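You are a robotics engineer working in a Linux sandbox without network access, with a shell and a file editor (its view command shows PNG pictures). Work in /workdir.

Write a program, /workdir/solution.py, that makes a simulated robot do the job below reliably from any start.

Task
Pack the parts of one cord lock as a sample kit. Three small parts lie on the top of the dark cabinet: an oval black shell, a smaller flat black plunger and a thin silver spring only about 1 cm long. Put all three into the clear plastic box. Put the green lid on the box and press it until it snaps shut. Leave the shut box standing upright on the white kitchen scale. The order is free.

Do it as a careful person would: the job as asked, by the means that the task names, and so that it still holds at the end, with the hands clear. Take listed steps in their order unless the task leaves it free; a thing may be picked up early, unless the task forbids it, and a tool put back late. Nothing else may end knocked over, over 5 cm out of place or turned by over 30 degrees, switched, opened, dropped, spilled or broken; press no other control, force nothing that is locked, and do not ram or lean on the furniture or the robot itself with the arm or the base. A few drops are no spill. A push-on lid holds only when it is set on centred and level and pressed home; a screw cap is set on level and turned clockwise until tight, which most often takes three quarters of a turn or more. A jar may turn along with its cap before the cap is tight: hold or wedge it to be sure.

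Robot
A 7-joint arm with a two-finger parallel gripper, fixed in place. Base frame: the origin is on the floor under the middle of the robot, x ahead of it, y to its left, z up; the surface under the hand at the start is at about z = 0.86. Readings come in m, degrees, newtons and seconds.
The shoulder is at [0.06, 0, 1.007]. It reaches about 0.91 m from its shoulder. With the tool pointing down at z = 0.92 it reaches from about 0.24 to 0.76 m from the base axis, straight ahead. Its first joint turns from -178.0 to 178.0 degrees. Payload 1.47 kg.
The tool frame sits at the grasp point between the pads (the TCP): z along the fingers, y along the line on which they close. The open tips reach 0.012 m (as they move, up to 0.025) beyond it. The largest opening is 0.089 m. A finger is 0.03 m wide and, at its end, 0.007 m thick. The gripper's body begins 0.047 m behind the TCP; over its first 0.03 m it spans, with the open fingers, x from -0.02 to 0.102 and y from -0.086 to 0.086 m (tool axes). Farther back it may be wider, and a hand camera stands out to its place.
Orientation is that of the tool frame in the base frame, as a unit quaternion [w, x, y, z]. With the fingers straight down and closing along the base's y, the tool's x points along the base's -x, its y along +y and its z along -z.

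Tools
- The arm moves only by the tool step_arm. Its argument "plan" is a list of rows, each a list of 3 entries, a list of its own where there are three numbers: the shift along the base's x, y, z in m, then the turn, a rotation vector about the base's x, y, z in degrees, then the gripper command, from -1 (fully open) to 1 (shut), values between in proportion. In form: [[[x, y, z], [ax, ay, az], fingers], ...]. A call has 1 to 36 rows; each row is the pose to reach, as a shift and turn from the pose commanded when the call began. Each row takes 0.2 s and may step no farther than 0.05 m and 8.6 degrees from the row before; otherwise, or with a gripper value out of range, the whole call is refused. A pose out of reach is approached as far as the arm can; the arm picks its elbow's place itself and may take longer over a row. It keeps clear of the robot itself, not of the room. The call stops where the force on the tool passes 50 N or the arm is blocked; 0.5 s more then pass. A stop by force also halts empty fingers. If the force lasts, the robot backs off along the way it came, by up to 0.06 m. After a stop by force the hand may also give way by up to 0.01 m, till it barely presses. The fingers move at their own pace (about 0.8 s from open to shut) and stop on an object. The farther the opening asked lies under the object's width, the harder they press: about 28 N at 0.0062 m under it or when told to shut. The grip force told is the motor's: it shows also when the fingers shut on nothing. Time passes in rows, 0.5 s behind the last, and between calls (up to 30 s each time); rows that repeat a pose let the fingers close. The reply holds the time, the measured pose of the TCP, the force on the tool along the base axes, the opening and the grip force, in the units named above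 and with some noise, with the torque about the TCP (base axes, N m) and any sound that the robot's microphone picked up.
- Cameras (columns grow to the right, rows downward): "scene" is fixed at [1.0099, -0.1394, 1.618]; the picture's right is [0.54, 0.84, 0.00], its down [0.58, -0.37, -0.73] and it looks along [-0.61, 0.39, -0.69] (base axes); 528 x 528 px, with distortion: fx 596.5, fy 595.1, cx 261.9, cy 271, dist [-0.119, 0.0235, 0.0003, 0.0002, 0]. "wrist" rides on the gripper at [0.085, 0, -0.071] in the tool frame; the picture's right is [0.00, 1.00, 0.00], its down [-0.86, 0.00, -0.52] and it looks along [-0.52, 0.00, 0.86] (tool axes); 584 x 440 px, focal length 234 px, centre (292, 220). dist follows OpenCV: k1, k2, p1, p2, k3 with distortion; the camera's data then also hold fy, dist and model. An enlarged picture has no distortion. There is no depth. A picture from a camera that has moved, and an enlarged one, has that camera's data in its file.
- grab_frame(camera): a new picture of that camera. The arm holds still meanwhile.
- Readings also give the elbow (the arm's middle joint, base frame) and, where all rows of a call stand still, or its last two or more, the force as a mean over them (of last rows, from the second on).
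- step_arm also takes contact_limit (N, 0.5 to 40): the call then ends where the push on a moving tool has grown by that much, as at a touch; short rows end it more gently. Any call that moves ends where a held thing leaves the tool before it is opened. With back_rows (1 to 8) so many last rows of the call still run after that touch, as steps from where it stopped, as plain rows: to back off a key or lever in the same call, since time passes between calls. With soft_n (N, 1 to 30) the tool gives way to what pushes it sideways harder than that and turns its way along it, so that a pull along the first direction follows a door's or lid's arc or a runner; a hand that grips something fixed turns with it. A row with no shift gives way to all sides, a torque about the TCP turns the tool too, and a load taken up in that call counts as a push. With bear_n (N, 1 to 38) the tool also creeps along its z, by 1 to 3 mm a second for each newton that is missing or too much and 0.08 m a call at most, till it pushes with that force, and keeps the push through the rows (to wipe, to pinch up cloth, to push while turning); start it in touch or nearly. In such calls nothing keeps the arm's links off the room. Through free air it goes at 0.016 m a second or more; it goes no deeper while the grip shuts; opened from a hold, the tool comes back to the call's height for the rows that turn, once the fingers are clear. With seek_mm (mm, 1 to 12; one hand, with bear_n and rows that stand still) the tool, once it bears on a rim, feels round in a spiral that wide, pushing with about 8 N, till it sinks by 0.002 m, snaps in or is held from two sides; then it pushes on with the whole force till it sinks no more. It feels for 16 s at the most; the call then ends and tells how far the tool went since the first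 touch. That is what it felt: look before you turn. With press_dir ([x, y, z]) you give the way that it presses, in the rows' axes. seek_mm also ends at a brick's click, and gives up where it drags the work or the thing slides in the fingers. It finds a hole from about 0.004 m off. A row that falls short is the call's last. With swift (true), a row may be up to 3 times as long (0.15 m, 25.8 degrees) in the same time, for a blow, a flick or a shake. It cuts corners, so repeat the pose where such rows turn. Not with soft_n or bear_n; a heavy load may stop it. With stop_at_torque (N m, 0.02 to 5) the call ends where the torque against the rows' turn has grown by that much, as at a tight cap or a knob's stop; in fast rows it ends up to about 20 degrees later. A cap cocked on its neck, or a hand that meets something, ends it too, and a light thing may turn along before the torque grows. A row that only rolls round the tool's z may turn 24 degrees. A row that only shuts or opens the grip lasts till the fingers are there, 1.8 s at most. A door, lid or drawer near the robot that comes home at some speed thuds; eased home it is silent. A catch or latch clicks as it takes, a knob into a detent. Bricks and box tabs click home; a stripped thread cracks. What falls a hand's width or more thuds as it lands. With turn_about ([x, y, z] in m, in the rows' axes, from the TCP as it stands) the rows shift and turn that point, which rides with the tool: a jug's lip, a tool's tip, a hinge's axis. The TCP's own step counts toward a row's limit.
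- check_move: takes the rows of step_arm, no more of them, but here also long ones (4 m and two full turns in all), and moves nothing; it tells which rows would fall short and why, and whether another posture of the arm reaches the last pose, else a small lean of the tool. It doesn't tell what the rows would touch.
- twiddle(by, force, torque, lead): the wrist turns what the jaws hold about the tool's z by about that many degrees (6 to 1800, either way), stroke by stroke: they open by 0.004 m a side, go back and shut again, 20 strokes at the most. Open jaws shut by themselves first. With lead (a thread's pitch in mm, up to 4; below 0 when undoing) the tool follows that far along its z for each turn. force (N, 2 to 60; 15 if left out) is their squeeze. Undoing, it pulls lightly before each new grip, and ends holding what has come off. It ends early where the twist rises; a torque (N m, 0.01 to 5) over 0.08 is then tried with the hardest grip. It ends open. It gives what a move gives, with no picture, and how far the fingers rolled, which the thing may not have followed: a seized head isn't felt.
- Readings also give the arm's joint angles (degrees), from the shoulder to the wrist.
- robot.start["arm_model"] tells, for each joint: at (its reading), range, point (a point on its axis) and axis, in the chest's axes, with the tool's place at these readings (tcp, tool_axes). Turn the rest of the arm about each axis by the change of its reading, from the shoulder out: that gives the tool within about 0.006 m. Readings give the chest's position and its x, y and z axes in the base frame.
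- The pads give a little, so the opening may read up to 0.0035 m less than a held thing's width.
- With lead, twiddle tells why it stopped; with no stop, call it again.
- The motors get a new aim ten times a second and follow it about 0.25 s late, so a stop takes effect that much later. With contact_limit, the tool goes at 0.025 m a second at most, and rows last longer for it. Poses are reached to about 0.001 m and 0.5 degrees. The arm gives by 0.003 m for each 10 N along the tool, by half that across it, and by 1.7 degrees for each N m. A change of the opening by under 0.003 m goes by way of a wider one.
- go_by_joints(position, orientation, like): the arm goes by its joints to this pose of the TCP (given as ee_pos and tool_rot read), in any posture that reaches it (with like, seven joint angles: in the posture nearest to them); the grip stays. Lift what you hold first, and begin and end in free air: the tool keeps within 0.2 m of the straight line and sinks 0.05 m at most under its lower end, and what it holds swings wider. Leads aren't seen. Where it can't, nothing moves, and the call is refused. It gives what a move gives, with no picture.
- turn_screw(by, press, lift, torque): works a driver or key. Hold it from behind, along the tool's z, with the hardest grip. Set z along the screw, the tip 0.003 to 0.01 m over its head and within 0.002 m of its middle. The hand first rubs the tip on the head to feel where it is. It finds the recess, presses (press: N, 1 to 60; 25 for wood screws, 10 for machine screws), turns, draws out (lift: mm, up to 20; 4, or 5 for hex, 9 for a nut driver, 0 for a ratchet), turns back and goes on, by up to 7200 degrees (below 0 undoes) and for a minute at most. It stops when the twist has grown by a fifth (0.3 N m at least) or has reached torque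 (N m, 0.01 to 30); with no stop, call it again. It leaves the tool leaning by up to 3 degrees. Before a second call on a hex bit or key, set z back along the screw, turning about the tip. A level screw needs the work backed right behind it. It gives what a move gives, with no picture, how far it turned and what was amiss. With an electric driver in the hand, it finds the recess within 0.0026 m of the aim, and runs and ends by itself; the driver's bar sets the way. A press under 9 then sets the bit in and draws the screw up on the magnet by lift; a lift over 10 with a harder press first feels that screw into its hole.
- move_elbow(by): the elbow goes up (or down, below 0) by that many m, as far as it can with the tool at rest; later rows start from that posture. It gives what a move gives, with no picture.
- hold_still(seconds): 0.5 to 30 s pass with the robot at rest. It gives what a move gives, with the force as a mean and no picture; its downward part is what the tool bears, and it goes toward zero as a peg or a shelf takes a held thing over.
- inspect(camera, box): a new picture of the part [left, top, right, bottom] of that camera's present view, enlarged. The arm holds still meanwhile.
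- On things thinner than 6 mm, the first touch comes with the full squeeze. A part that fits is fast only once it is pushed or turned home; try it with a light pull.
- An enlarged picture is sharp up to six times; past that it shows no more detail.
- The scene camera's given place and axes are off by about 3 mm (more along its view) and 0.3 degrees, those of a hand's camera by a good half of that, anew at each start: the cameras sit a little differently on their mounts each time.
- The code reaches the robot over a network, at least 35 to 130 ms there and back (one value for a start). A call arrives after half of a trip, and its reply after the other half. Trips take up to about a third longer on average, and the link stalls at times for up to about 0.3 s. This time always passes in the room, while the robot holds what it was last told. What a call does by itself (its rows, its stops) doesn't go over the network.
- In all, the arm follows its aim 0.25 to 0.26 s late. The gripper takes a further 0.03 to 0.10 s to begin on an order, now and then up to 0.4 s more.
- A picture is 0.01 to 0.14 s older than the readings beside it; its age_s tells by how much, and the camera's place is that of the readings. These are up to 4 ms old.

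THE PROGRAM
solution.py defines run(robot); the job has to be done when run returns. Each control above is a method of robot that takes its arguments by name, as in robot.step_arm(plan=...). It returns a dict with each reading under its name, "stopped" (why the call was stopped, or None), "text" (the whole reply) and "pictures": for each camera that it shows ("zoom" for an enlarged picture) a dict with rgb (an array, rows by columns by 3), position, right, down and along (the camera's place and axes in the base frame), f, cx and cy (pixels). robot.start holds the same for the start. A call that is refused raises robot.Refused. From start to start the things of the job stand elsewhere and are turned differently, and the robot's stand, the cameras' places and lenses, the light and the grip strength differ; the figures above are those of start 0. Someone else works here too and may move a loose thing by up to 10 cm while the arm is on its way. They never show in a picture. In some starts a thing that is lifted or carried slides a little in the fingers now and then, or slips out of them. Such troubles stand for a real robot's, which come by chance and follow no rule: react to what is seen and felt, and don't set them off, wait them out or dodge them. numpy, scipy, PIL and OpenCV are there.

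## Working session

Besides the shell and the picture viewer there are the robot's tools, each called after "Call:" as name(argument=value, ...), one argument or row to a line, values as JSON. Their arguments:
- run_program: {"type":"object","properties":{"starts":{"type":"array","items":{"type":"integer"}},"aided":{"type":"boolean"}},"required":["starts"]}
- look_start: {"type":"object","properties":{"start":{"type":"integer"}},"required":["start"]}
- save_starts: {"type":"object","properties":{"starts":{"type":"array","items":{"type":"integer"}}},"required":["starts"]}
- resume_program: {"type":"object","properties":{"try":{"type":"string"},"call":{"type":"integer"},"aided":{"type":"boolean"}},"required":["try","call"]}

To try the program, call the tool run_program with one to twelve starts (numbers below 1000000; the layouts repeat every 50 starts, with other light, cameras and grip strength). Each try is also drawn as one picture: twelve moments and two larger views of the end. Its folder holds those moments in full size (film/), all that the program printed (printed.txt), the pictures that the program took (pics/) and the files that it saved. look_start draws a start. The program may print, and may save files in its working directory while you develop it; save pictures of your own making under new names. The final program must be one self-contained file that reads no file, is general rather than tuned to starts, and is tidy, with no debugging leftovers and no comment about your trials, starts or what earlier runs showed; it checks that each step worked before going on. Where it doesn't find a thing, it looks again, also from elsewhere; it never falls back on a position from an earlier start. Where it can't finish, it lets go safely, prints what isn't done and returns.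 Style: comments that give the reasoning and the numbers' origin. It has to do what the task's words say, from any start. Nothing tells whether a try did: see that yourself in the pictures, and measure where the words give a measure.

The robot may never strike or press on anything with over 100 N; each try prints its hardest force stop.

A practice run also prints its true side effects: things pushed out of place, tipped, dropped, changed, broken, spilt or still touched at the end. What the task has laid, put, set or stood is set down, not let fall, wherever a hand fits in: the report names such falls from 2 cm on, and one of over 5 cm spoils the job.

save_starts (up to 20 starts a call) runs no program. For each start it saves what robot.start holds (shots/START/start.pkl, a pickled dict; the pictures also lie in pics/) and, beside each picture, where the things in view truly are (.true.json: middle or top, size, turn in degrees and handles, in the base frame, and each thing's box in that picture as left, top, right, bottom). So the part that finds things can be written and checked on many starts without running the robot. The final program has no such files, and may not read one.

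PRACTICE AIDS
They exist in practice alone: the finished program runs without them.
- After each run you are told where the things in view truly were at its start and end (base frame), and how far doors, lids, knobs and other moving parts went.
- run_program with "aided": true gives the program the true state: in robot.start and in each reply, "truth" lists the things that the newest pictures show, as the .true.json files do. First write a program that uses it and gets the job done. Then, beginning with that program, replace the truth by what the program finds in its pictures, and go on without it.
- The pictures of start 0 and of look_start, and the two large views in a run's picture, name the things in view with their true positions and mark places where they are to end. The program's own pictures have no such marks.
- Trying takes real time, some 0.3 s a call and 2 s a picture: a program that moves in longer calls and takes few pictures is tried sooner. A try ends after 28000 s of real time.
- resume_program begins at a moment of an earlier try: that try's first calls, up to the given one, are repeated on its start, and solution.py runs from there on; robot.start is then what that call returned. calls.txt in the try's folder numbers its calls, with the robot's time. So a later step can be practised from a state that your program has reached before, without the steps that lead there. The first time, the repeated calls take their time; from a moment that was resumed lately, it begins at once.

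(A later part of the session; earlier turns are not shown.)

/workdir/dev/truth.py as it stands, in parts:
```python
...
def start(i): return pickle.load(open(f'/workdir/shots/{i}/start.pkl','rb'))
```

View /workdir/dev/s1.png

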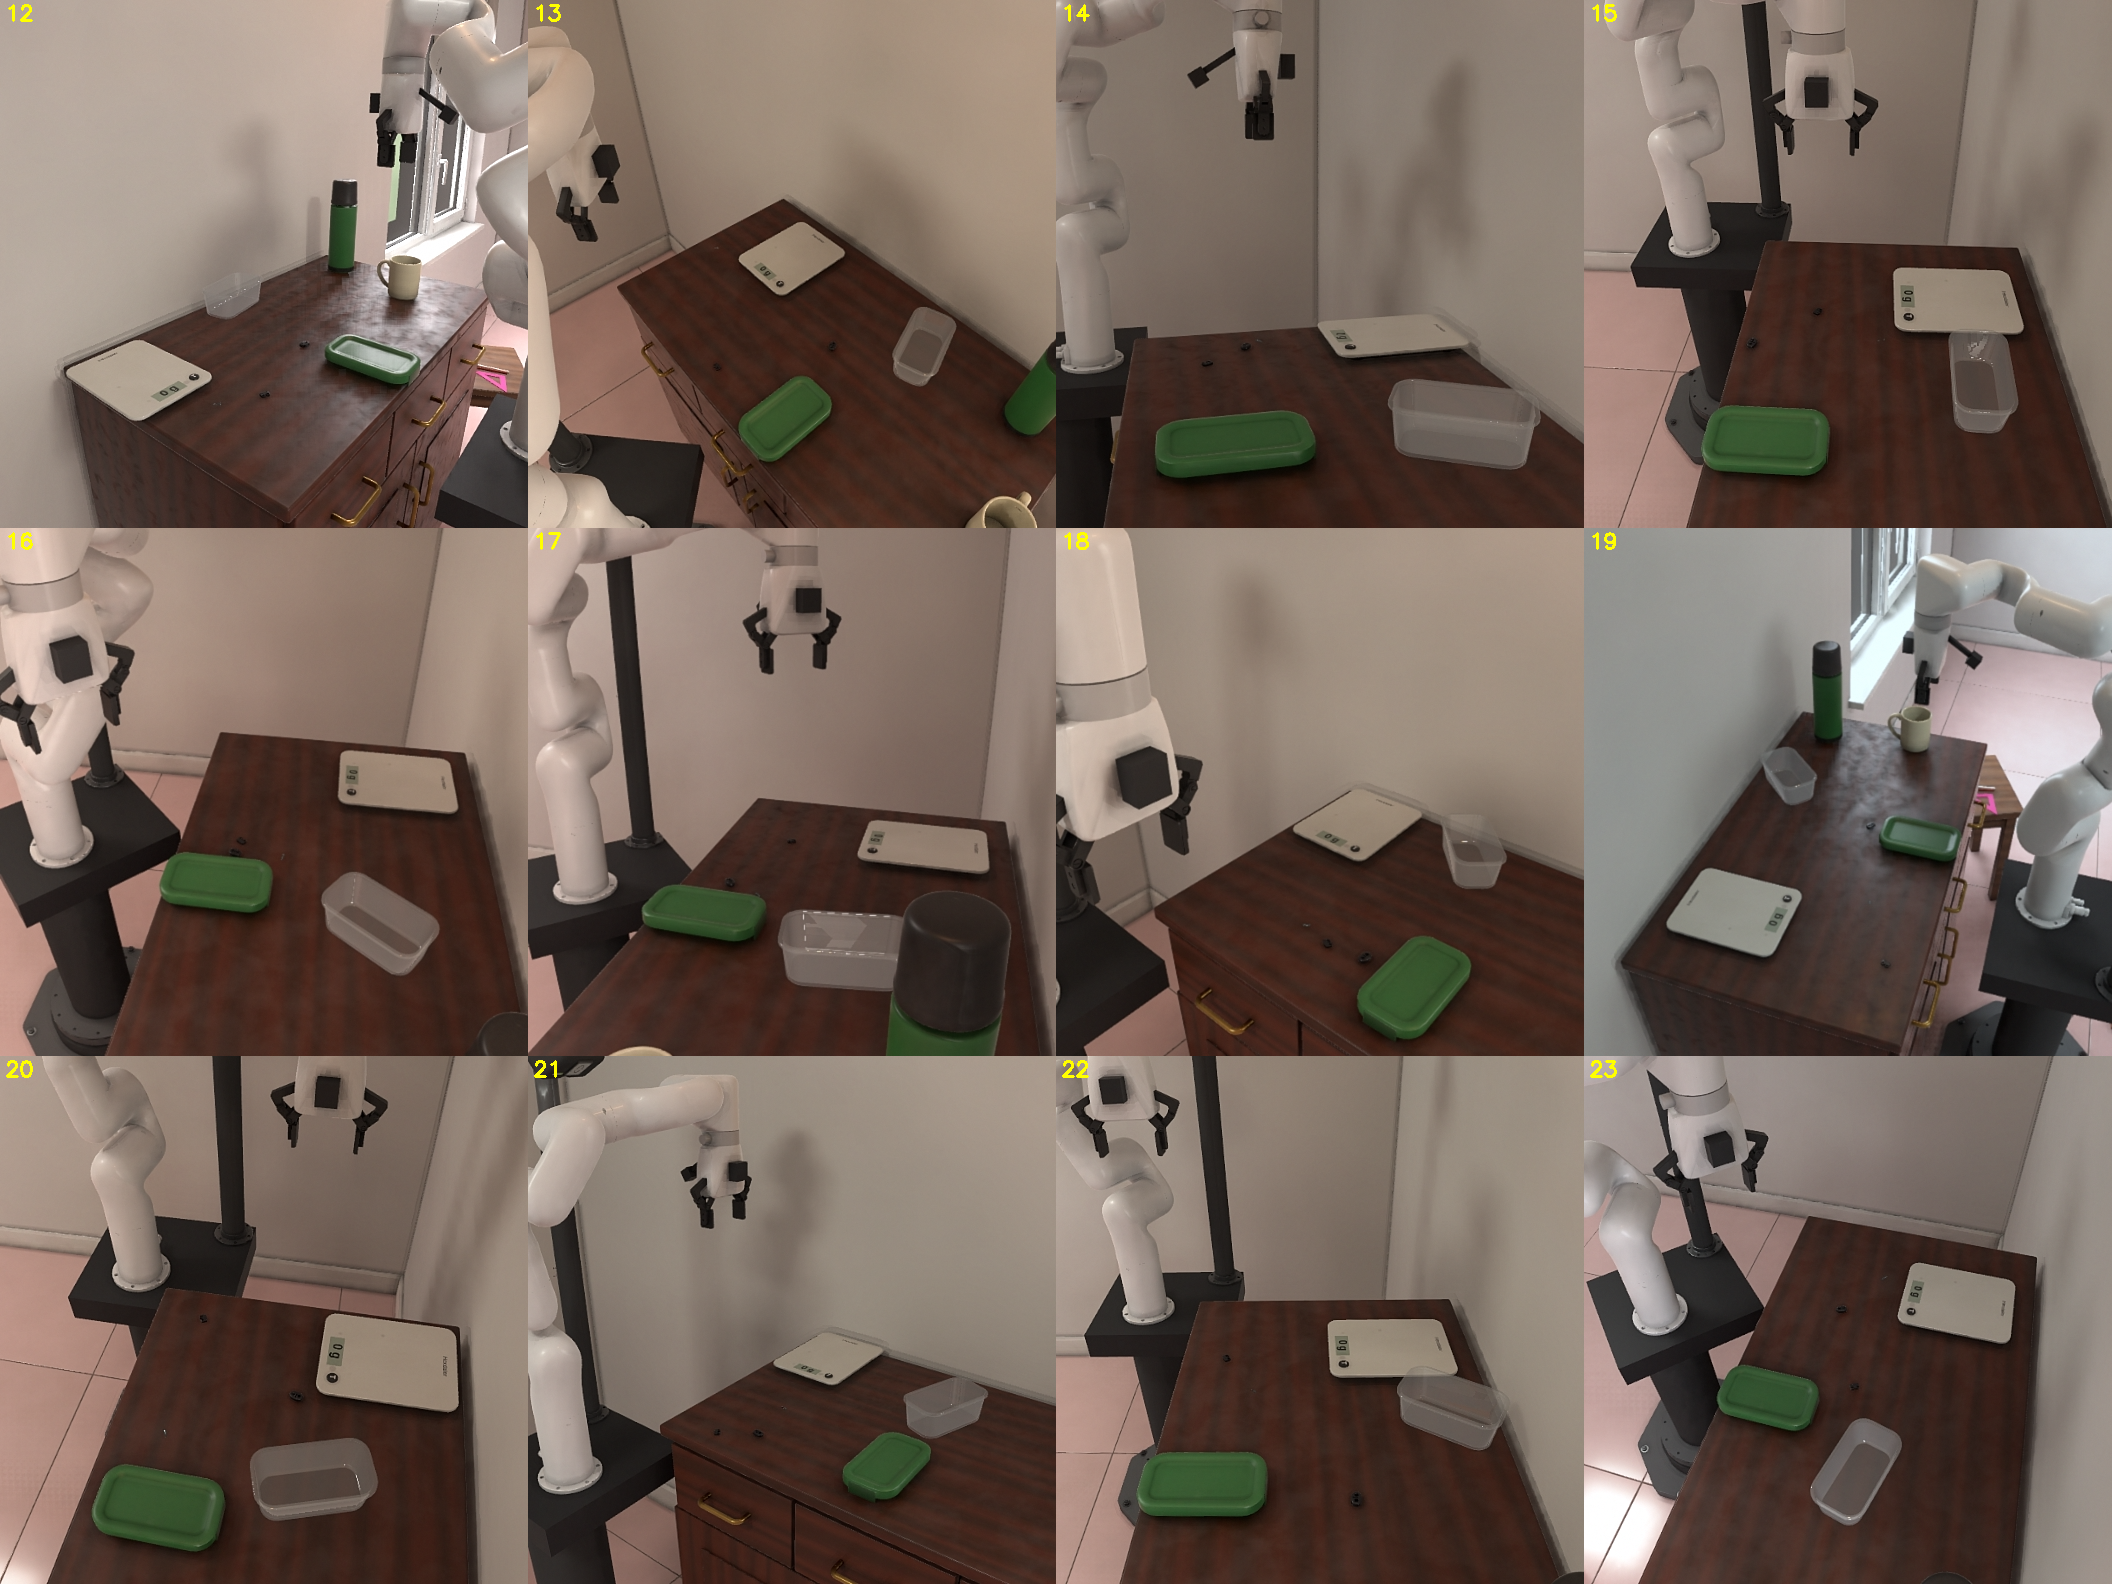

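```bash
cd /workdir; cat > solution.py <<'E'
import numpy as np, json
def run(robot):
    print(json.dumps(robot.start.get('truth'),indent=0))
    print(robot.start.keys())
    T={t['name']:t for t in robot.start['truth']}
    for n in ('lid','spare lidded box','cord lock shell','cord lock plunger'):
        pass
    for box in ([135,305,265,435],[275,330,405,460],[170,250,258,338],[280,240,368,328]):
        r=robot.inspect(camera='scene',box=box)
        print(r['text']); print({k:(v if k!='rgb' else v.shape) for k,v in r['pictures']['zoom'].items()})
        print(r.get('truth'))
    r=robot.inspect(camera='wrist',box=[268,130,368,230])
    print({k:(v if k!='rgb' else v.shape) for k,v in r['pictures']['zoom'].items()})
    r=robot.inspect(camera='wrist',box=[330,70,430,145])
    print({k:(v if k!='rgb' else v.shape) for k,v in r['pictures']['zoom'].items()})
    r=robot.inspect(camera='wrist',box=[0,0,584,440])
    print({k:(v if k!='rgb' else v.shape) for k,v in r['pictures']['zoom'].items()})
    r=robot.step_arm(plan=[[[0,0,-0.04*i],[0,0,0],-1] for i in range(1,5)])
    print(r['text'], r.keys(), r['pictures'].keys())
    print(r.get('truth'))
    r=robot.check_move(plan=[[[0.6,0,0],[0,0,0],-1]])
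    print(r)
E
```

```text
(no output)
```

Call:
run_program(
  starts=[0],
  aided=true,
)

```text
start 0: the program ran to its end; ended at 2 s after 9 calls; force stops 0; side effects: none; picture: runs/003_start0/film.png
truly, at the start (base frame, m): cord lock shell middle [0.32, 0.202, 0.863], turned 152.0 degrees; spare lidded box middle [0.639, 0.226, 0.89], turned 142.0 degrees; cord lock plunger middle [0.424, 0.358, 0.862], turned 102.0 degrees; kitchen scale pan top [0.478, 0.523, 0.878], turned -45.0 degrees; lid middle [0.479, 0.086, 0.878], turned 45.0 degrees
truly, at the end (base frame, m): cord lock shell middle [0.32, 0.202, 0.863], turned 152.0 degrees; spare lidded box middle [0.639, 0.226, 0.89], turned 142.0 degrees; cord lock plunger middle [0.424, 0.358, 0.862], turned 102.0 degrees; kitchen scale pan top [0.478, 0.523, 0.878], turned -45.0 degrees; lid middle [0.479, 0.086, 0.878], turned 45.0 degrees; middle cabinet drawer middle [0.497, 0.186, 0.735], slid to 0.0 (shut 0.0, open 0.32); kitchen scale tare button middle [0.443, 0.411, 0.879], slid to -0.0 (shut 0.0, open 0.002)
truly, parts that move: middle cabinet drawer slides from 0 (shut) to 320 (open) mm: 0 at the start, 0 to 0 on the way, 0 at the end; kitchen scale tare button slides from 0 (shut) to 2 (open) mm: -0 at the start, -0 to -0 on the way, -0 at the end
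n', 'chest axes', 'truth', 'pictures']) dict_keys([])
[{'name': 'cord lock shell', 'centre': [0.32, 0.202, 0.863], 'size': [0.022, 0.015, 0.007], 'yaw': 152.0, 'tilt': 0, 'foot_top_z': [0.86, 0.867]}, {'name': 'spare lidded box', 'centre': [0.639, 0.226, 0.89], 'size': [0.162, 0.09, 0.061], 'yaw': 142.0, 'tilt': 0, 'foot_top_z': [0.86, 0.921]}, {'name': 'cord lock plunger', 'centre': [0.424, 0.358, 0.862], 'size': [0.016, 0.012, 0.004], 'yaw': 102.0, 'tilt': 0, 'foot_top_z': [0.86, 0.864]}, {'name': 'kitchen scale pan', 'top': [0.478, 0.523, 0.878], 'size': [0.146, 0.14], 'yaw': -45.0}, {'name': 'lid', 'centre': [0.479, 0.086, 0.878], 'size': [0.17, 0.098, 0.017], 'yaw': 45.0, 'tilt': 0, 'foot_top_z': [0.87, 0.887]}, {'name': 'middle cabinet drawer', 'centre': [0.497, 0.186, 0.735], 'handles': [[0.36, 0.049, 0.748]], 'moves': 'slides', 'axis': [-0.71, -0.71, 0.0], 'now': 0.0, 'shut_open': [0.0, 0.32]}, {'name': 'kitchen scale tare button', 'centre': [0.443, 0.411, 0.879], 'handles': [[0.443, 0.411, 0.881]], 'moves': 'slides', 'axis': [0.0, 0.0, -1.0], 'now': -0.0, 'shut_open': [0.0, 0.002]}]
{'stopped': None, 'text': 'would fall short: row 1 (row 1: the arm is stretched; short by 0.283 m and 0.0 degrees; no clear posture reaches the last pose from here)', 'would fall short': 'row 1 (row 1: the arm is stretched; short by 0.283 m and 0.0 degrees; no clear posture reaches the last pose from here)', 'truth': [{'name': 'cord lock shell', 'centre': [0.32, 0.202, 0.863], 'size': [0.022, 0.015, 0.007], 'yaw': 152.0, 'tilt': 0, 'foot_top_z': [0.86, 0.867]}, {'name': 'spare lidded box', 'centre': [0.639, 0.226, 0.89], 'size': [0.162, 0.09, 0.061], 'yaw': 142.0, 'tilt': 0, 'foot_top_z': [0.86, 0.921]}, {'name': 'cord lock plunger', 'centre': [0.424, 0.358, 0.862], 'size': [0.016, 0.012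, 0.004], 'yaw': 102.0, 'tilt': 0, 'foot_top_z': [0.86, 0.864]}, {'name': 'kitchen scale pan', 'top': [0.478, 0.523, 0.878], 'size': [0.146, 0.14], 'yaw': -45.0}, {'name': 'lid', 'centre': [0.479, 0.086, 0.878], 'size': [0.17, 0.098, 0.017], 'yaw': 45.0, 'tilt': 0, 'foot_top_z': [0.87, 0.887]}, {'name': 'middle cabinet drawer', 'centre': [0.497, 0.186, 0.735], 'handles': [[0.36, 0.049, 0.748]], 'moves': 'slides', 'axis': [-0.71, -0.71, 0.0], 'now': 0.0, 'shut_open': [0.0, 0.32]}, {'name': 'kitchen scale tare button', 'centre': [0.443, 0.411, 0.879], 'handles': [[0.443, 0.411, 0.881]], 'moves': 'slides', 'axis': [0.0, 0.0, -1.0], 'now': -0.0, 'shut_open': [0.0, 0.002]}], 'pictures': {}}
```

```bash
cd /workdir; ls -R runs/003_start0; cut -c1-700 runs/003_start0/printed.txt | tail -n +95; cat runs/003_start0/calls.txt; ls pics
```

```text
runs/003_start0:
calls.txt
film
film.png
pics
printed.txt
solution.py

runs/003_start0/film:
00_0s.png
01_0s.png
02_0s.png
03_0s.png
04_0s.png
05_0s.png
06_2s.png
07_2s.png
08_2s.png
09_2s.png
10_2s.png
11_2s.png

runs/003_start0/pics:
000_scene.json
000_scene.png
000_wrist.json
000_wrist.png
001_zoom.json
001_zoom.png
002_zoom.json
002_zoom.png
003_zoom.json
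003_zoom.png
004_zoom.json
004_zoom.png
005_zoom.json
005_zoom.png
006_zoom.json
006_zoom.png
007_zoom.json
007_zoom.png
[{'name': 'cord lock shell', 'centre': [0.32, 0.202, 0.863], 'size': [0.022, 0.015, 0.007], 'yaw': 152.0, 'tilt': 0, 'foot_top_z': [0.86, 0.867]}, {'name': 'spare lidded box', 'centre': [0.639, 0.226, 0.89], 'size': [0.162, 0.09, 0.061], 'yaw': 142.0, 'tilt': 0, 'foot_top_z': [0.86, 0.921]}, {'name': 'cord lock plunger', 'centre': [0.424, 0.358, 0.862], 'size': [0.016, 0.012, 0.004], 'yaw': 102.0, 'tilt': 0, 'foot_top_z': [0.86, 0.864]}, {'name': 'small spring', 'centre': [0.355, 0.161, 0.861], 'size': [0.003, 0.012, 0.003], 'yaw': 93.0, 'tilt': 0, 'foot_top_z': [0.86, 0.863]}, {'name': 'kitchen scale pan', 'top': [0.478, 0.523, 0.878], 'size': [0.146, 0.14], 'yaw': -45.0}, {'name': 'lid', '
3.95 times; it has an f, cx and cy of its own
{'position': array([ 1.0099, -0.1394,  1.618 ]), 'right': array([0.5413, 0.8409, 0.    ]), 'down': array([ 0.5765, -0.3711, -0.728 ]), 'along': array([-0.6121,  0.394 , -0.6856]), 'f': 2353.9, 'cx': -49.5, 'cy': -233.6, 'age_s': 0.078, 'rgb': (528, 528, 3)}
[{'name': 'cord lock shell', 'centre': [0.32, 0.202, 0.863], 'size': [0.022, 0.015, 0.007], 'yaw': 152.0, 'tilt': 0, 'foot_top_z': [0.86, 0.867]}, {'name': 'spare lidded box', 'centre': [0.639, 0.226, 0.89], 'size': [0.162, 0.09, 0.061], 'yaw': 142.0, 'tilt': 0, 'foot_top_z': [0.86, 0.921]}, {'name': 'cord lock plunger', 'centre': [0.424, 0.358, 0.862], 'size': [0.016, 0.012, 0.004], 'yaw': 102.0, 'tilt': 0, 'foot_top_z': [0.86, 0.864]}, {'name': 'kitchen scale pan', 'top': [0.478, 0.523, 0.878], 'size': [0.146, 0.14], 'yaw': -45.0}, {'name': 'lid', 'centre': [0.479, 0.086, 0.878], 'size': [0.17, 0.098, 0.017], 'yaw': 45.0, 'tilt': 0, 'foot_top_z': [0.87, 0.887]}]
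5.96 times; it has an f, cx and cy of its own
{'position': array([ 1.0099, -0.1394,  1.618 ]), 'right': array([0.5413, 0.8409, 0.    ]), 'down': array([ 0.5765, -0.3711, -0.728 ]), 'along': array([-0.6121,  0.394 , -0.6856]), 'f': 3555.1, 'cx': 550.8, 'cy': 125.8, 'age_s': 0.071, 'rgb': (528, 528, 3)}
[{'name': 'cord lock shell', 'centre': [0.32, 0.202, 0.863], 'size': [0.022, 0.015, 0.007], 'yaw': 152.0, 'tilt': 0, 'foot_top_z': [0.86, 0.867]}, {'name': 'spare lidded box', 'centre': [0.639, 0.226, 0.89], 'size': [0.162, 0.09, 0.061], 'yaw': 142.0, 'tilt': 0, 'foot_top_z': [0.86, 0.921]}, {'name': 'cord lock plunger', 'centre': [0.424, 0.358, 0.862], 'size': [0.016, 0.012, 0.004], 'yaw': 102.0, 'tilt': 0, 'foot_top_z': [0.86, 0.864]}, {'name': 'small spring', 'centre': [0.355, 0.161, 0.861], 'size': [0.003, 0.012, 0.003], 'yaw': 93.0, 'tilt': 0, 'foot_top_z': [0.86, 0.863]}, {'name': 'kitchen scale pan', 'top': [0.478, 0.523, 0.878], 'size': [0.146, 0.14], 'yaw': -45.0}, {'name': 'lid', '
5.95 times; it has an f, cx and cy of its own
{'position': array([ 1.0099, -0.1394,  1.618 ]), 'right': array([0.5413, 0.8409, 0.    ]), 'down': array([ 0.5765, -0.3711, -0.728 ]), 'along': array([-0.6121,  0.394 , -0.6856]), 'f': 3551.7, 'cx': -107.1, 'cy': 185.9, 'age_s': 0.054, 'rgb': (528, 528, 3)}
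[{'name': 'cord lock shell', 'centre': [0.32, 0.202, 0.863], 'size': [0.022, 0.015, 0.007], 'yaw': 152.0, 'tilt': 0, 'foot_top_z': [0.86, 0.867]}, {'name': 'spare lidded box', 'centre': [0.639, 0.226, 0.89], 'size': [0.162, 0.09, 0.061], 'yaw': 142.0, 'tilt': 0, 'foot_top_z': [0.86, 0.921]}, {'name': 'cord lock plunger', 'centre': [0.424, 0.358, 0.862], 'size': [0.016, 0.012, 0.004], 'yaw': 102.0, 'tilt': 0, 'foot_top_z': [0.86, 0.864]}, {'name': 'kitchen scale pan', 'top': [0.478, 0.523, 0.878], 'size': [0.146, 0.14], 'yaw': -45.0}, {'name': 'lid', 'centre': [0.479, 0.086, 0.878], 'size': [0.17, 0.098, 0.017], 'yaw': 45.0, 'tilt': 0, 'foot_top_z': [0.87, 0.887]}]
{'position': array([0.3005, 0.0337, 1.3072]), 'right': array([1.6e-03, 1.0e+00, 6.0e-04]), 'down': array([ 0.8554, -0.0017,  0.5179]), 'along': array([ 5.179e-01, -4.000e-04, -8.554e-01]), 'f': 1030.3, 'cx': 177.6, 'cy': 396.0, 'age_s': 0.019, 'rgb': (440, 584, 3)}
{'position': array([0.3005, 0.0337, 1.3072]), 'right': array([1.5e-03, 1.0e+00, 5.0e-04]), 'down': array([ 0.8554, -0.0016,  0.518 ]), 'along': array([ 5.180e-01, -4.000e-04, -8.554e-01]), 'f': 1367.4, 'cx': -221.9, 'cy': 877.0, 'age_s': 0.023, 'rgb': (440, 584, 3)}
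{'position': array([0.3005, 0.0337, 1.3072]), 'right': array([1.5e-03, 1.0e+00, 5.0e-04]), 'down': array([ 0.8553, -0.0016,  0.518 ]), 'along': array([ 5.180e-01, -4.000e-04, -8.553e-01]), 'f': 234.1, 'cx': 292.0, 'cy': 220.0, 'age_s': 0.026, 'rgb': (440, 584, 3)}
time: 1.8
ee_pos: [0.3852, 0.0368, 1.0799]
tool_rot: [0.0, 0.001, 1.0, 0.0]
wrist_force: [0.6, -0.7, 0.8]
torque: [0.03, -0.01, 0.0]
grip_width: 0.0885
grip_force: 0.1
joint angles: [84.6, -55.5, -45.6, 122.5, -36.8, 100.6, -133.2]
elbow: [0.0758, -0.2245, 1.2037]
joints allow a turn about the tool's z of: [360.0, -80.0]
chest position: [0.0, 0.0, 1.007]
chest axes: [[1.0, 0.0, 0.0], [0.0, 1.0, 0.0], [0.0, 0.0, 1.0]] dict_keys(['stopped', 'text', 'time', 'ee_pos', 'tool_rot', 'wrist_force', 'torque', 'grip_width', 'grip_force', 'joint angles', 'elbow', "joints allow a turn about the tool's z of", 'chest position', 'chest axes', 'truth', 'pictures']) dict_keys([])
[{'name': 'cord lock shell', 'centre': [0.32, 0.202, 0.863], 'size': [0.022, 0.015, 0.007], 'yaw': 152.0, 'tilt': 0, 'foot_top_z': [0.86, 0.867]}, {'name': 'spare lidded box', 'centre': [0.639, 0.226, 0.89], 'size': [0.162, 0.09, 0.061], 'yaw': 142.0, 'tilt': 0, 'foot_top_z': [0.86, 0.921]}, {'name': 'cord lock plunger', 'centre': [0.424, 0.358, 0.862], 'size': [0.016, 0.012, 0.004], 'yaw': 102.0, 'tilt': 0, 'foot_top_z': [0.86, 0.864]}, {'name': 'kitchen scale pan', 'top': [0.478, 0.523, 0.878], 'size': [0.146, 0.14], 'yaw': -45.0}, {'name': 'lid', 'centre': [0.479, 0.086, 0.878], 'size': [0.17, 0.098, 0.017], 'yaw': 45.0, 'tilt': 0, 'foot_top_z': [0.87, 0.887]}, {'name': 'middle cabinet dr
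{'stopped': None, 'text': 'would fall short: row 1 (row 1: the arm is stretched; short by 0.283 m and 0.0 degrees; no clear posture reaches the last pose from here)', 'would fall short': 'row 1 (row 1: the arm is stretched; short by 0.283 m and 0.0 degrees; no clear posture reaches the last pose from here)', 'truth': [{'name': 'cord lock shell', 'centre': [0.32, 0.202, 0.863], 'size': [0.022, 0.015, 0.007], 'yaw': 152.0, 'tilt': 0, 'foot_top_z': [0.86, 0.867]}, {'name': 'spare lidded box', 'centre': [0.639, 0.226, 0.89], 'size': [0.162, 0.09, 0.061], 'yaw': 142.0, 'tilt': 0, 'foot_top_z': [0.86, 0.921]}, {'name': 'cord lock plunger', 'centre': [0.424, 0.358, 0.862], 'size': [0.016, 0.012, 0.
1 0.1 s inspect
2 0.1 s inspect
3 0.2 s inspect
4 0.2 s inspect
5 0.3 s inspect
6 0.3 s inspect
7 0.4 s inspect
8 1.8 s step_arm
9 1.8 s check_move
```

```bash
cd /workdir; cat > dev/mont.py <<'E'
import sys,cv2,numpy as np,os
def mont(out,files,cols=3,w=None,h=None):
    ims=[cv2.imread(f) for f in files]
    W=w or max(i.shape[1] for i in ims); H=h or max(i.shape[0] for i in ims)
    o=[]
    for f,i in zip(files,ims):
        s=min(W/i.shape[1],H/i.shape[0])
        if abs(s-1)>1e-3 and (w or h): i=cv2.resize(i,None,fx=s,fy=s,interpolation=cv2.INTER_AREA if s<1 else cv2.INTER_CUBIC)
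        c=np.zeros((H,W,3),np.uint8); c[:min(H,i.shape[0]),:min(W,i.shape[1])]=i[:H,:W]
        cv2.putText(c,os.path.basename(f)[:-4],(4,14),0,0.5,(0,255,255),1); o.append(c)
    while len(o)%cols: o.append(o[0]*0)
    cv2.imwrite(out,np.vstack([np.hstack(o[r:r+cols]) for r in range(0,len(o),cols)]))
if __name__=='__main__':
    mont(sys.argv[1],sys.argv[3:],int(sys.argv[2]))
E
python3 dev/mont.py dev/m.png 3 runs/003_start0/pics/00[1-6]_zoom.png
```

```text
(no output)
```

View /workdir/dev/m.png

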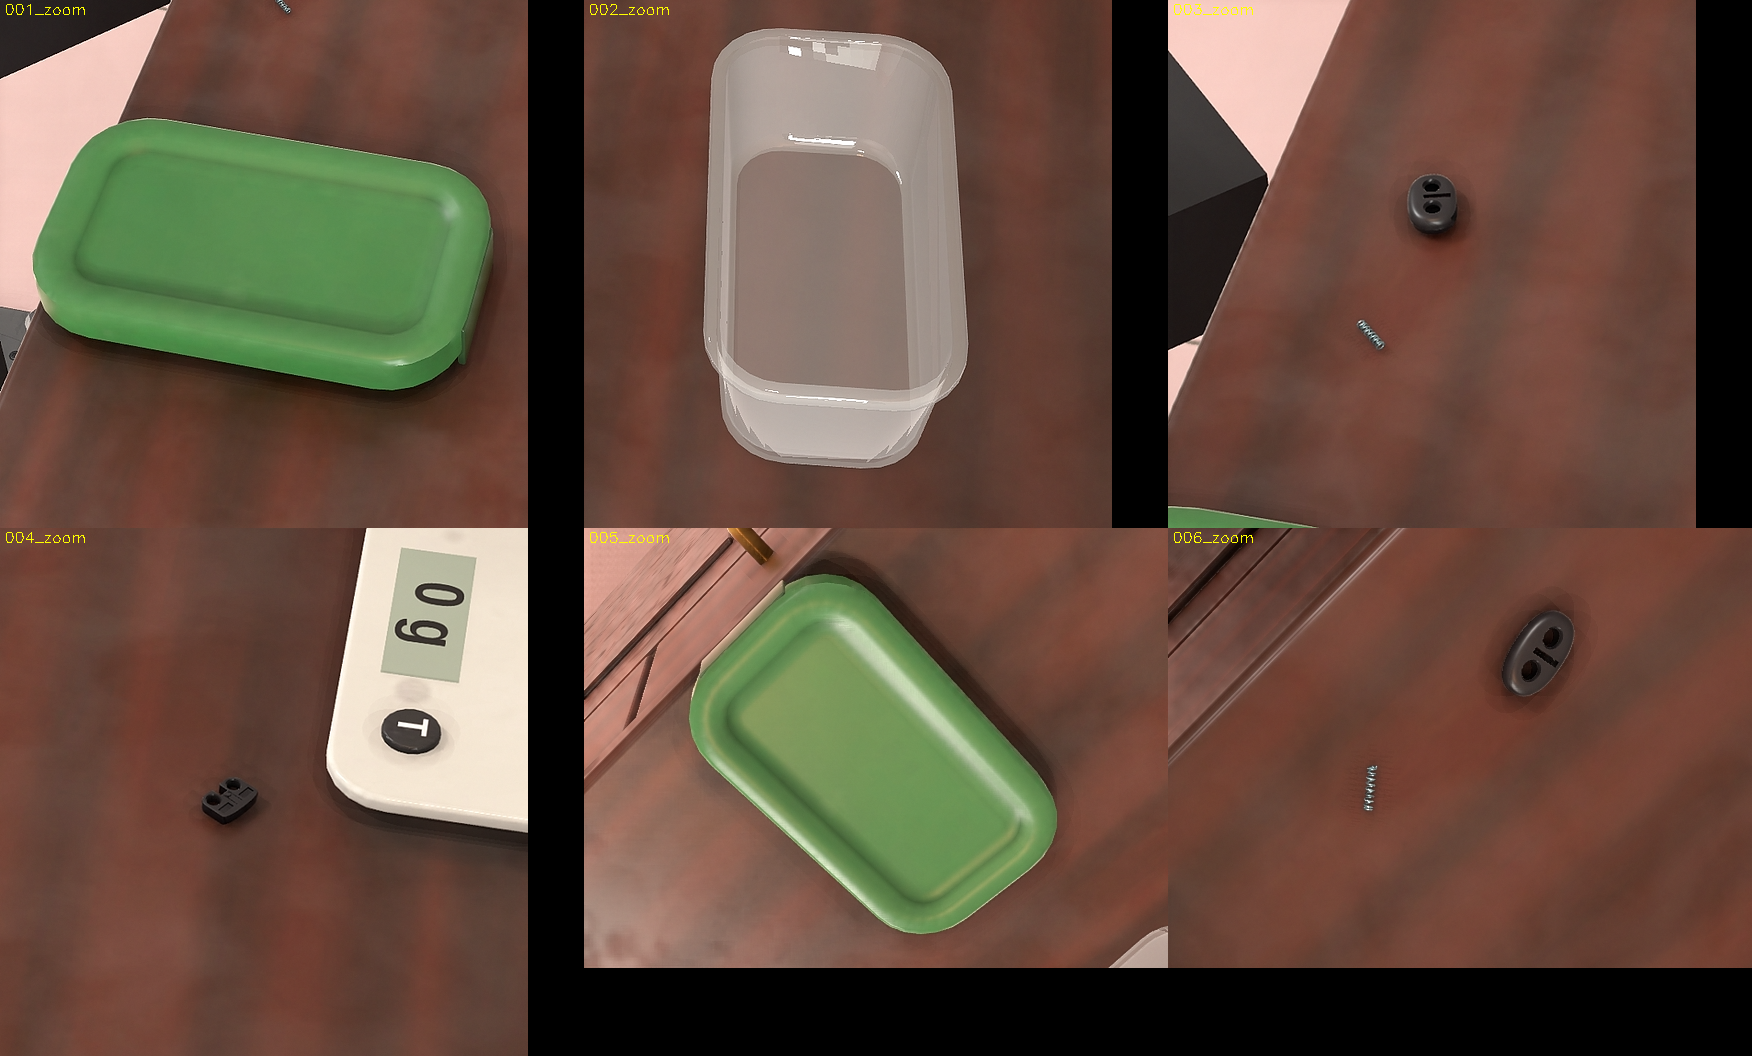

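```bash
cd /workdir; cat > solution.py <<'E'
import numpy as np, json, cv2
def run(robot):
    p=robot.start['pictures']['scene']; im=p['rgb'].astype(int)
    g=((im[...,1]-im[...,0]>12)&(im[...,1]-im[...,2]>12)).astype(np.uint8)
    n,l,s,c=cv2.connectedComponentsWithStats(g)
    k=1+np.argmax(s[1:,4]); x,y,w,h=s[k,:4]
    cx,cy=x+w/2,y+h/2
    def z(cx,cy,r):
        cx=min(max(cx,r),528-r);cy=min(max(cy,r),528-r)
        o=robot.inspect(camera='scene',box=[int(cx-r),int(cy-r),int(cx+r),int(cy+r)])
        print([ (t['name'],t.get('centre'),t.get('yaw')) for t in o['truth']])
        return o
    z(cx,cy,w*0.55); z(x+w*0.2,cy,44); o=z(x+w*0.8,cy,44)
    for t in robot.start['truth']:
        if 'box' in t['name']:
            q=np.array(t['centre'])-p['position']; u=p['f']*(q@p['right'])/(q@p['along'])+p['cx']; v=p['f']*(q@p['down'])/(q@p['along'])+p['cy']
            z(u,v,85)
E
```

```text
(no output)
```

Call:
run_program(
  starts=[6,14,21],
  aided=true,
)

```text
start 6: the program ran to its end; ended at 0 s after 4 calls; force stops 0; side effects: none; picture: runs/004_start6/film.png
truly, at the start (base frame, m): cord lock shell middle [0.367, 0.399, 0.863], turned -102.0 degrees; spare lidded box middle [0.541, 0.496, 0.89], turned 115.0 degrees; cord lock plunger middle [0.255, 0.394, 0.862], turned -83.0 degrees; kitchen scale pan top [0.277, 0.558, 0.878], turned 0.0 degrees; kitchen scale middle [0.277, 0.54, 0.869], turned 0.0 degrees; kitchen scale tare button middle [0.332, 0.454, 0.879], slid to -0.0 (shut 0.0, open 0.002)
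truly, at the end (base frame, m): cord lock shell middle [0.367, 0.399, 0.863], turned -102.0 degrees; spare lidded box middle [0.541, 0.496, 0.89], turned 115.0 degrees; cord lock plunger middle [0.255, 0.394, 0.862], turned -83.0 degrees; kitchen scale pan top [0.277, 0.558, 0.878], turned 0.0 degrees; kitchen scale middle [0.277, 0.54, 0.869], turned 0.0 degrees; kitchen scale tare button middle [0.332, 0.454, 0.879], slid to -0.0 (shut 0.0, open 0.002)
truly, parts that move: kitchen scale tare button slides from 0 (shut) to 2 (open) mm: -0 at the start, -0 to -0 on the way, -0 at the end
[('cord lock shell', [0.367, 0.399, 0.863], -102.0), ('spare lidded box', [0.541, 0.496, 0.89], 115.0), ('cord lock plunger', [0.255, 0.394, 0.862], -83.0), ('small spring', [0.465, 0.297, 0.861], 106.0), ('kitchen scale pan', None, 0.0), ('kitchen scale', [0.277, 0.54, 0.869], 0.0), ('kitchen scale tare button', [0.332, 0.454, 0.879], None)]
[('cord lock shell', [0.367, 0.399, 0.863], -102.0), ('spare lidded box', [0.541, 0.496, 0.89], 115.0), ('cord lock plunger', [0.255, 0.394, 0.862], -83.0), ('kitchen scale pan', None, 0.0), ('kitchen scale', [0.277, 0.54, 0.869], 0.0), ('kitchen scale tare button', [0.332, 0.454, 0.879], None)]
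[('cord lock shell', [0.367, 0.399, 0.863], -102.0), ('spare lidded box', [0.541, 0.496, 0.89], 115.0), ('cord lock plunger', [0.255, 0.394, 0.862], -83.0), ('kitchen scale pan', None, 0.0), ('kitchen scale', [0.277, 0.54, 0.869], 0.0), ('kitchen scale tare button', [0.332, 0.454, 0.879], None)]
[('cord lock shell', [0.367, 0.399, 0.863], -102.0), ('spare lidded box', [0.541, 0.496, 0.89], 115.0), ('cord lock plunger', [0.255, 0.394, 0.862], -83.0), ('kitchen scale pan', None, 0.0), ('kitchen scale', [0.277, 0.54, 0.869], 0.0), ('kitchen scale tare button', [0.332, 0.454, 0.879], None)]

start 14: the program ran to its end; ended at 0 s after 4 calls; force stops 0; side effects: none; picture: runs/004_start14/film.png
truly, at the start (base frame, m): cord lock shell middle [0.348, -0.297, 0.863], turned -119.0 degrees; spare lidded box middle [0.547, -0.671, 0.89], turned 151.0 degrees; cord lock plunger middle [0.282, -0.354, 0.862], turned 28.0 degrees; kitchen scale pan top [0.606, -0.32, 0.878], turned -90.0 degrees; kitchen scale tare button middle [0.502, -0.375, 0.879], slid to -0.0 (shut 0.0, open 0.002); kitchen scale middle [0.588, -0.32, 0.869], turned -90.0 degrees
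truly, at the end (base frame, m): cord lock shell middle [0.348, -0.297, 0.863], turned -119.0 degrees; spare lidded box middle [0.547, -0.671, 0.89], turned 151.0 degrees; cord lock plunger middle [0.282, -0.354, 0.862], turned 28.0 degrees; kitchen scale pan top [0.606, -0.32, 0.878], turned -90.0 degrees; kitchen scale tare button middle [0.502, -0.375, 0.879], slid to -0.0 (shut 0.0, open 0.002); kitchen scale middle [0.588, -0.32, 0.869], turned -90.0 degrees
truly, parts that move: kitchen scale tare button slides from 0 (shut) to 2 (open) mm: -0 at the start, -0 to -0 on the way, -0 at the end
[('cord lock shell', [0.348, -0.297, 0.863], -119.0), ('spare lidded box', [0.547, -0.671, 0.89], 151.0), ('cord lock plunger', [0.282, -0.354, 0.862], 28.0), ('kitchen scale pan', None, -90.0), ('kitchen scale tare button', [0.502, -0.375, 0.879], None), ('kitchen scale', [0.588, -0.32, 0.869], -90.0)]
[('cord lock shell', [0.348, -0.297, 0.863], -119.0), ('spare lidded box', [0.547, -0.671, 0.89], 151.0), ('cord lock plunger', [0.282, -0.354, 0.862], 28.0), ('kitchen scale pan', None, -90.0), ('kitchen scale tare button', [0.502, -0.375, 0.879], None), ('kitchen scale', [0.588, -0.32, 0.869], -90.0)]
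[('cord lock shell', [0.348, -0.297, 0.863], -119.0), ('spare lidded box', [0.547, -0.671, 0.89], 151.0), ('cord lock plunger', [0.282, -0.354, 0.862], 28.0), ('kitchen scale pan', None, -90.0), ('kitchen scale tare button', [0.502, -0.375, 0.879], None), ('kitchen scale', [0.588, -0.32, 0.869], -90.0)]
[('cord lock shell', [0.348, -0.297, 0.863], -119.0), ('spare lidded box', [0.547, -0.671, 0.89], 151.0), ('cord lock plunger', [0.282, -0.354, 0.862], 28.0), ('kitchen scale pan', None, -90.0), ('kitchen scale tare button', [0.502, -0.375, 0.879], None), ('kitchen scale', [0.588, -0.32, 0.869], -90.0)]

start 21: the program ran to its end; ended at 0 s after 4 calls; force stops 0; side effects: none; picture: runs/004_start21/film.png
truly, at the start (base frame, m): cord lock shell middle [0.383, 0.202, 0.863], turned -9.0 degrees; spare lidded box middle [0.639, 0.448, 0.89], turned -111.0 degrees; cord lock plunger middle [0.318, 0.161, 0.862], turned -49.0 degrees; kitchen scale pan top [0.32, 0.551, 0.878], turned 0.0 degrees; kitchen scale middle [0.32, 0.533, 0.869], turned 0.0 degrees; kitchen scale tare button middle [0.375, 0.447, 0.879], slid to -0.0 (shut 0.0, open 0.002)
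truly, at the end (base frame, m): cord lock shell middle [0.383, 0.202, 0.863], turned -9.0 degrees; spare lidded box middle [0.639, 0.448, 0.89], turned -111.0 degrees; cord lock plunger middle [0.318, 0.161, 0.862], turned -49.0 degrees; kitchen scale pan top [0.32, 0.551, 0.878], turned 0.0 degrees; kitchen scale middle [0.32, 0.533, 0.869], turned 0.0 degrees; kitchen scale tare button middle [0.375, 0.447, 0.879], slid to -0.0 (shut 0.0, open 0.002)
truly, parts that move: kitchen scale tare button slides from 0 (shut) to 2 (open) mm: -0 at the start, -0 to -0 on the way, -0 at the end
[('cord lock shell', [0.383, 0.202, 0.863], -9.0), ('spare lidded box', [0.639, 0.448, 0.89], -111.0), ('cord lock plunger', [0.318, 0.161, 0.862], -49.0), ('kitchen scale pan', None, 0.0), ('kitchen scale', [0.32, 0.533, 0.869], 0.0), ('kitchen scale tare button', [0.375, 0.447, 0.879], None)]
[('cord lock shell', [0.383, 0.202, 0.863], -9.0), ('spare lidded box', [0.639, 0.448, 0.89], -111.0), ('cord lock plunger', [0.318, 0.161, 0.862], -49.0), ('kitchen scale pan', None, 0.0), ('kitchen scale', [0.32, 0.533, 0.869], 0.0), ('kitchen scale tare button', [0.375, 0.447, 0.879], None)]
[('cord lock shell', [0.383, 0.202, 0.863], -9.0), ('spare lidded box', [0.639, 0.448, 0.89], -111.0), ('cord lock plunger', [0.318, 0.161, 0.862], -49.0), ('kitchen scale pan', None, 0.0), ('kitchen scale', [0.32, 0.533, 0.869], 0.0), ('kitchen scale tare button', [0.375, 0.447, 0.879], None)]
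[('cord lock shell', [0.383, 0.202, 0.863], -9.0), ('spare lidded box', [0.639, 0.448, 0.89], -111.0), ('cord lock plunger', [0.318, 0.161, 0.862], -49.0), ('kitchen scale pan', None, 0.0), ('kitchen scale', [0.32, 0.533, 0.869], 0.0), ('kitchen scale tare button', [0.375, 0.447, 0.879], None)]
```

```bash
cd /workdir; python3 dev/mont.py dev/m.png 4 runs/004_start{6,14,21}/pics/00[1-4]_zoom.png
```

```text
(no output)
```

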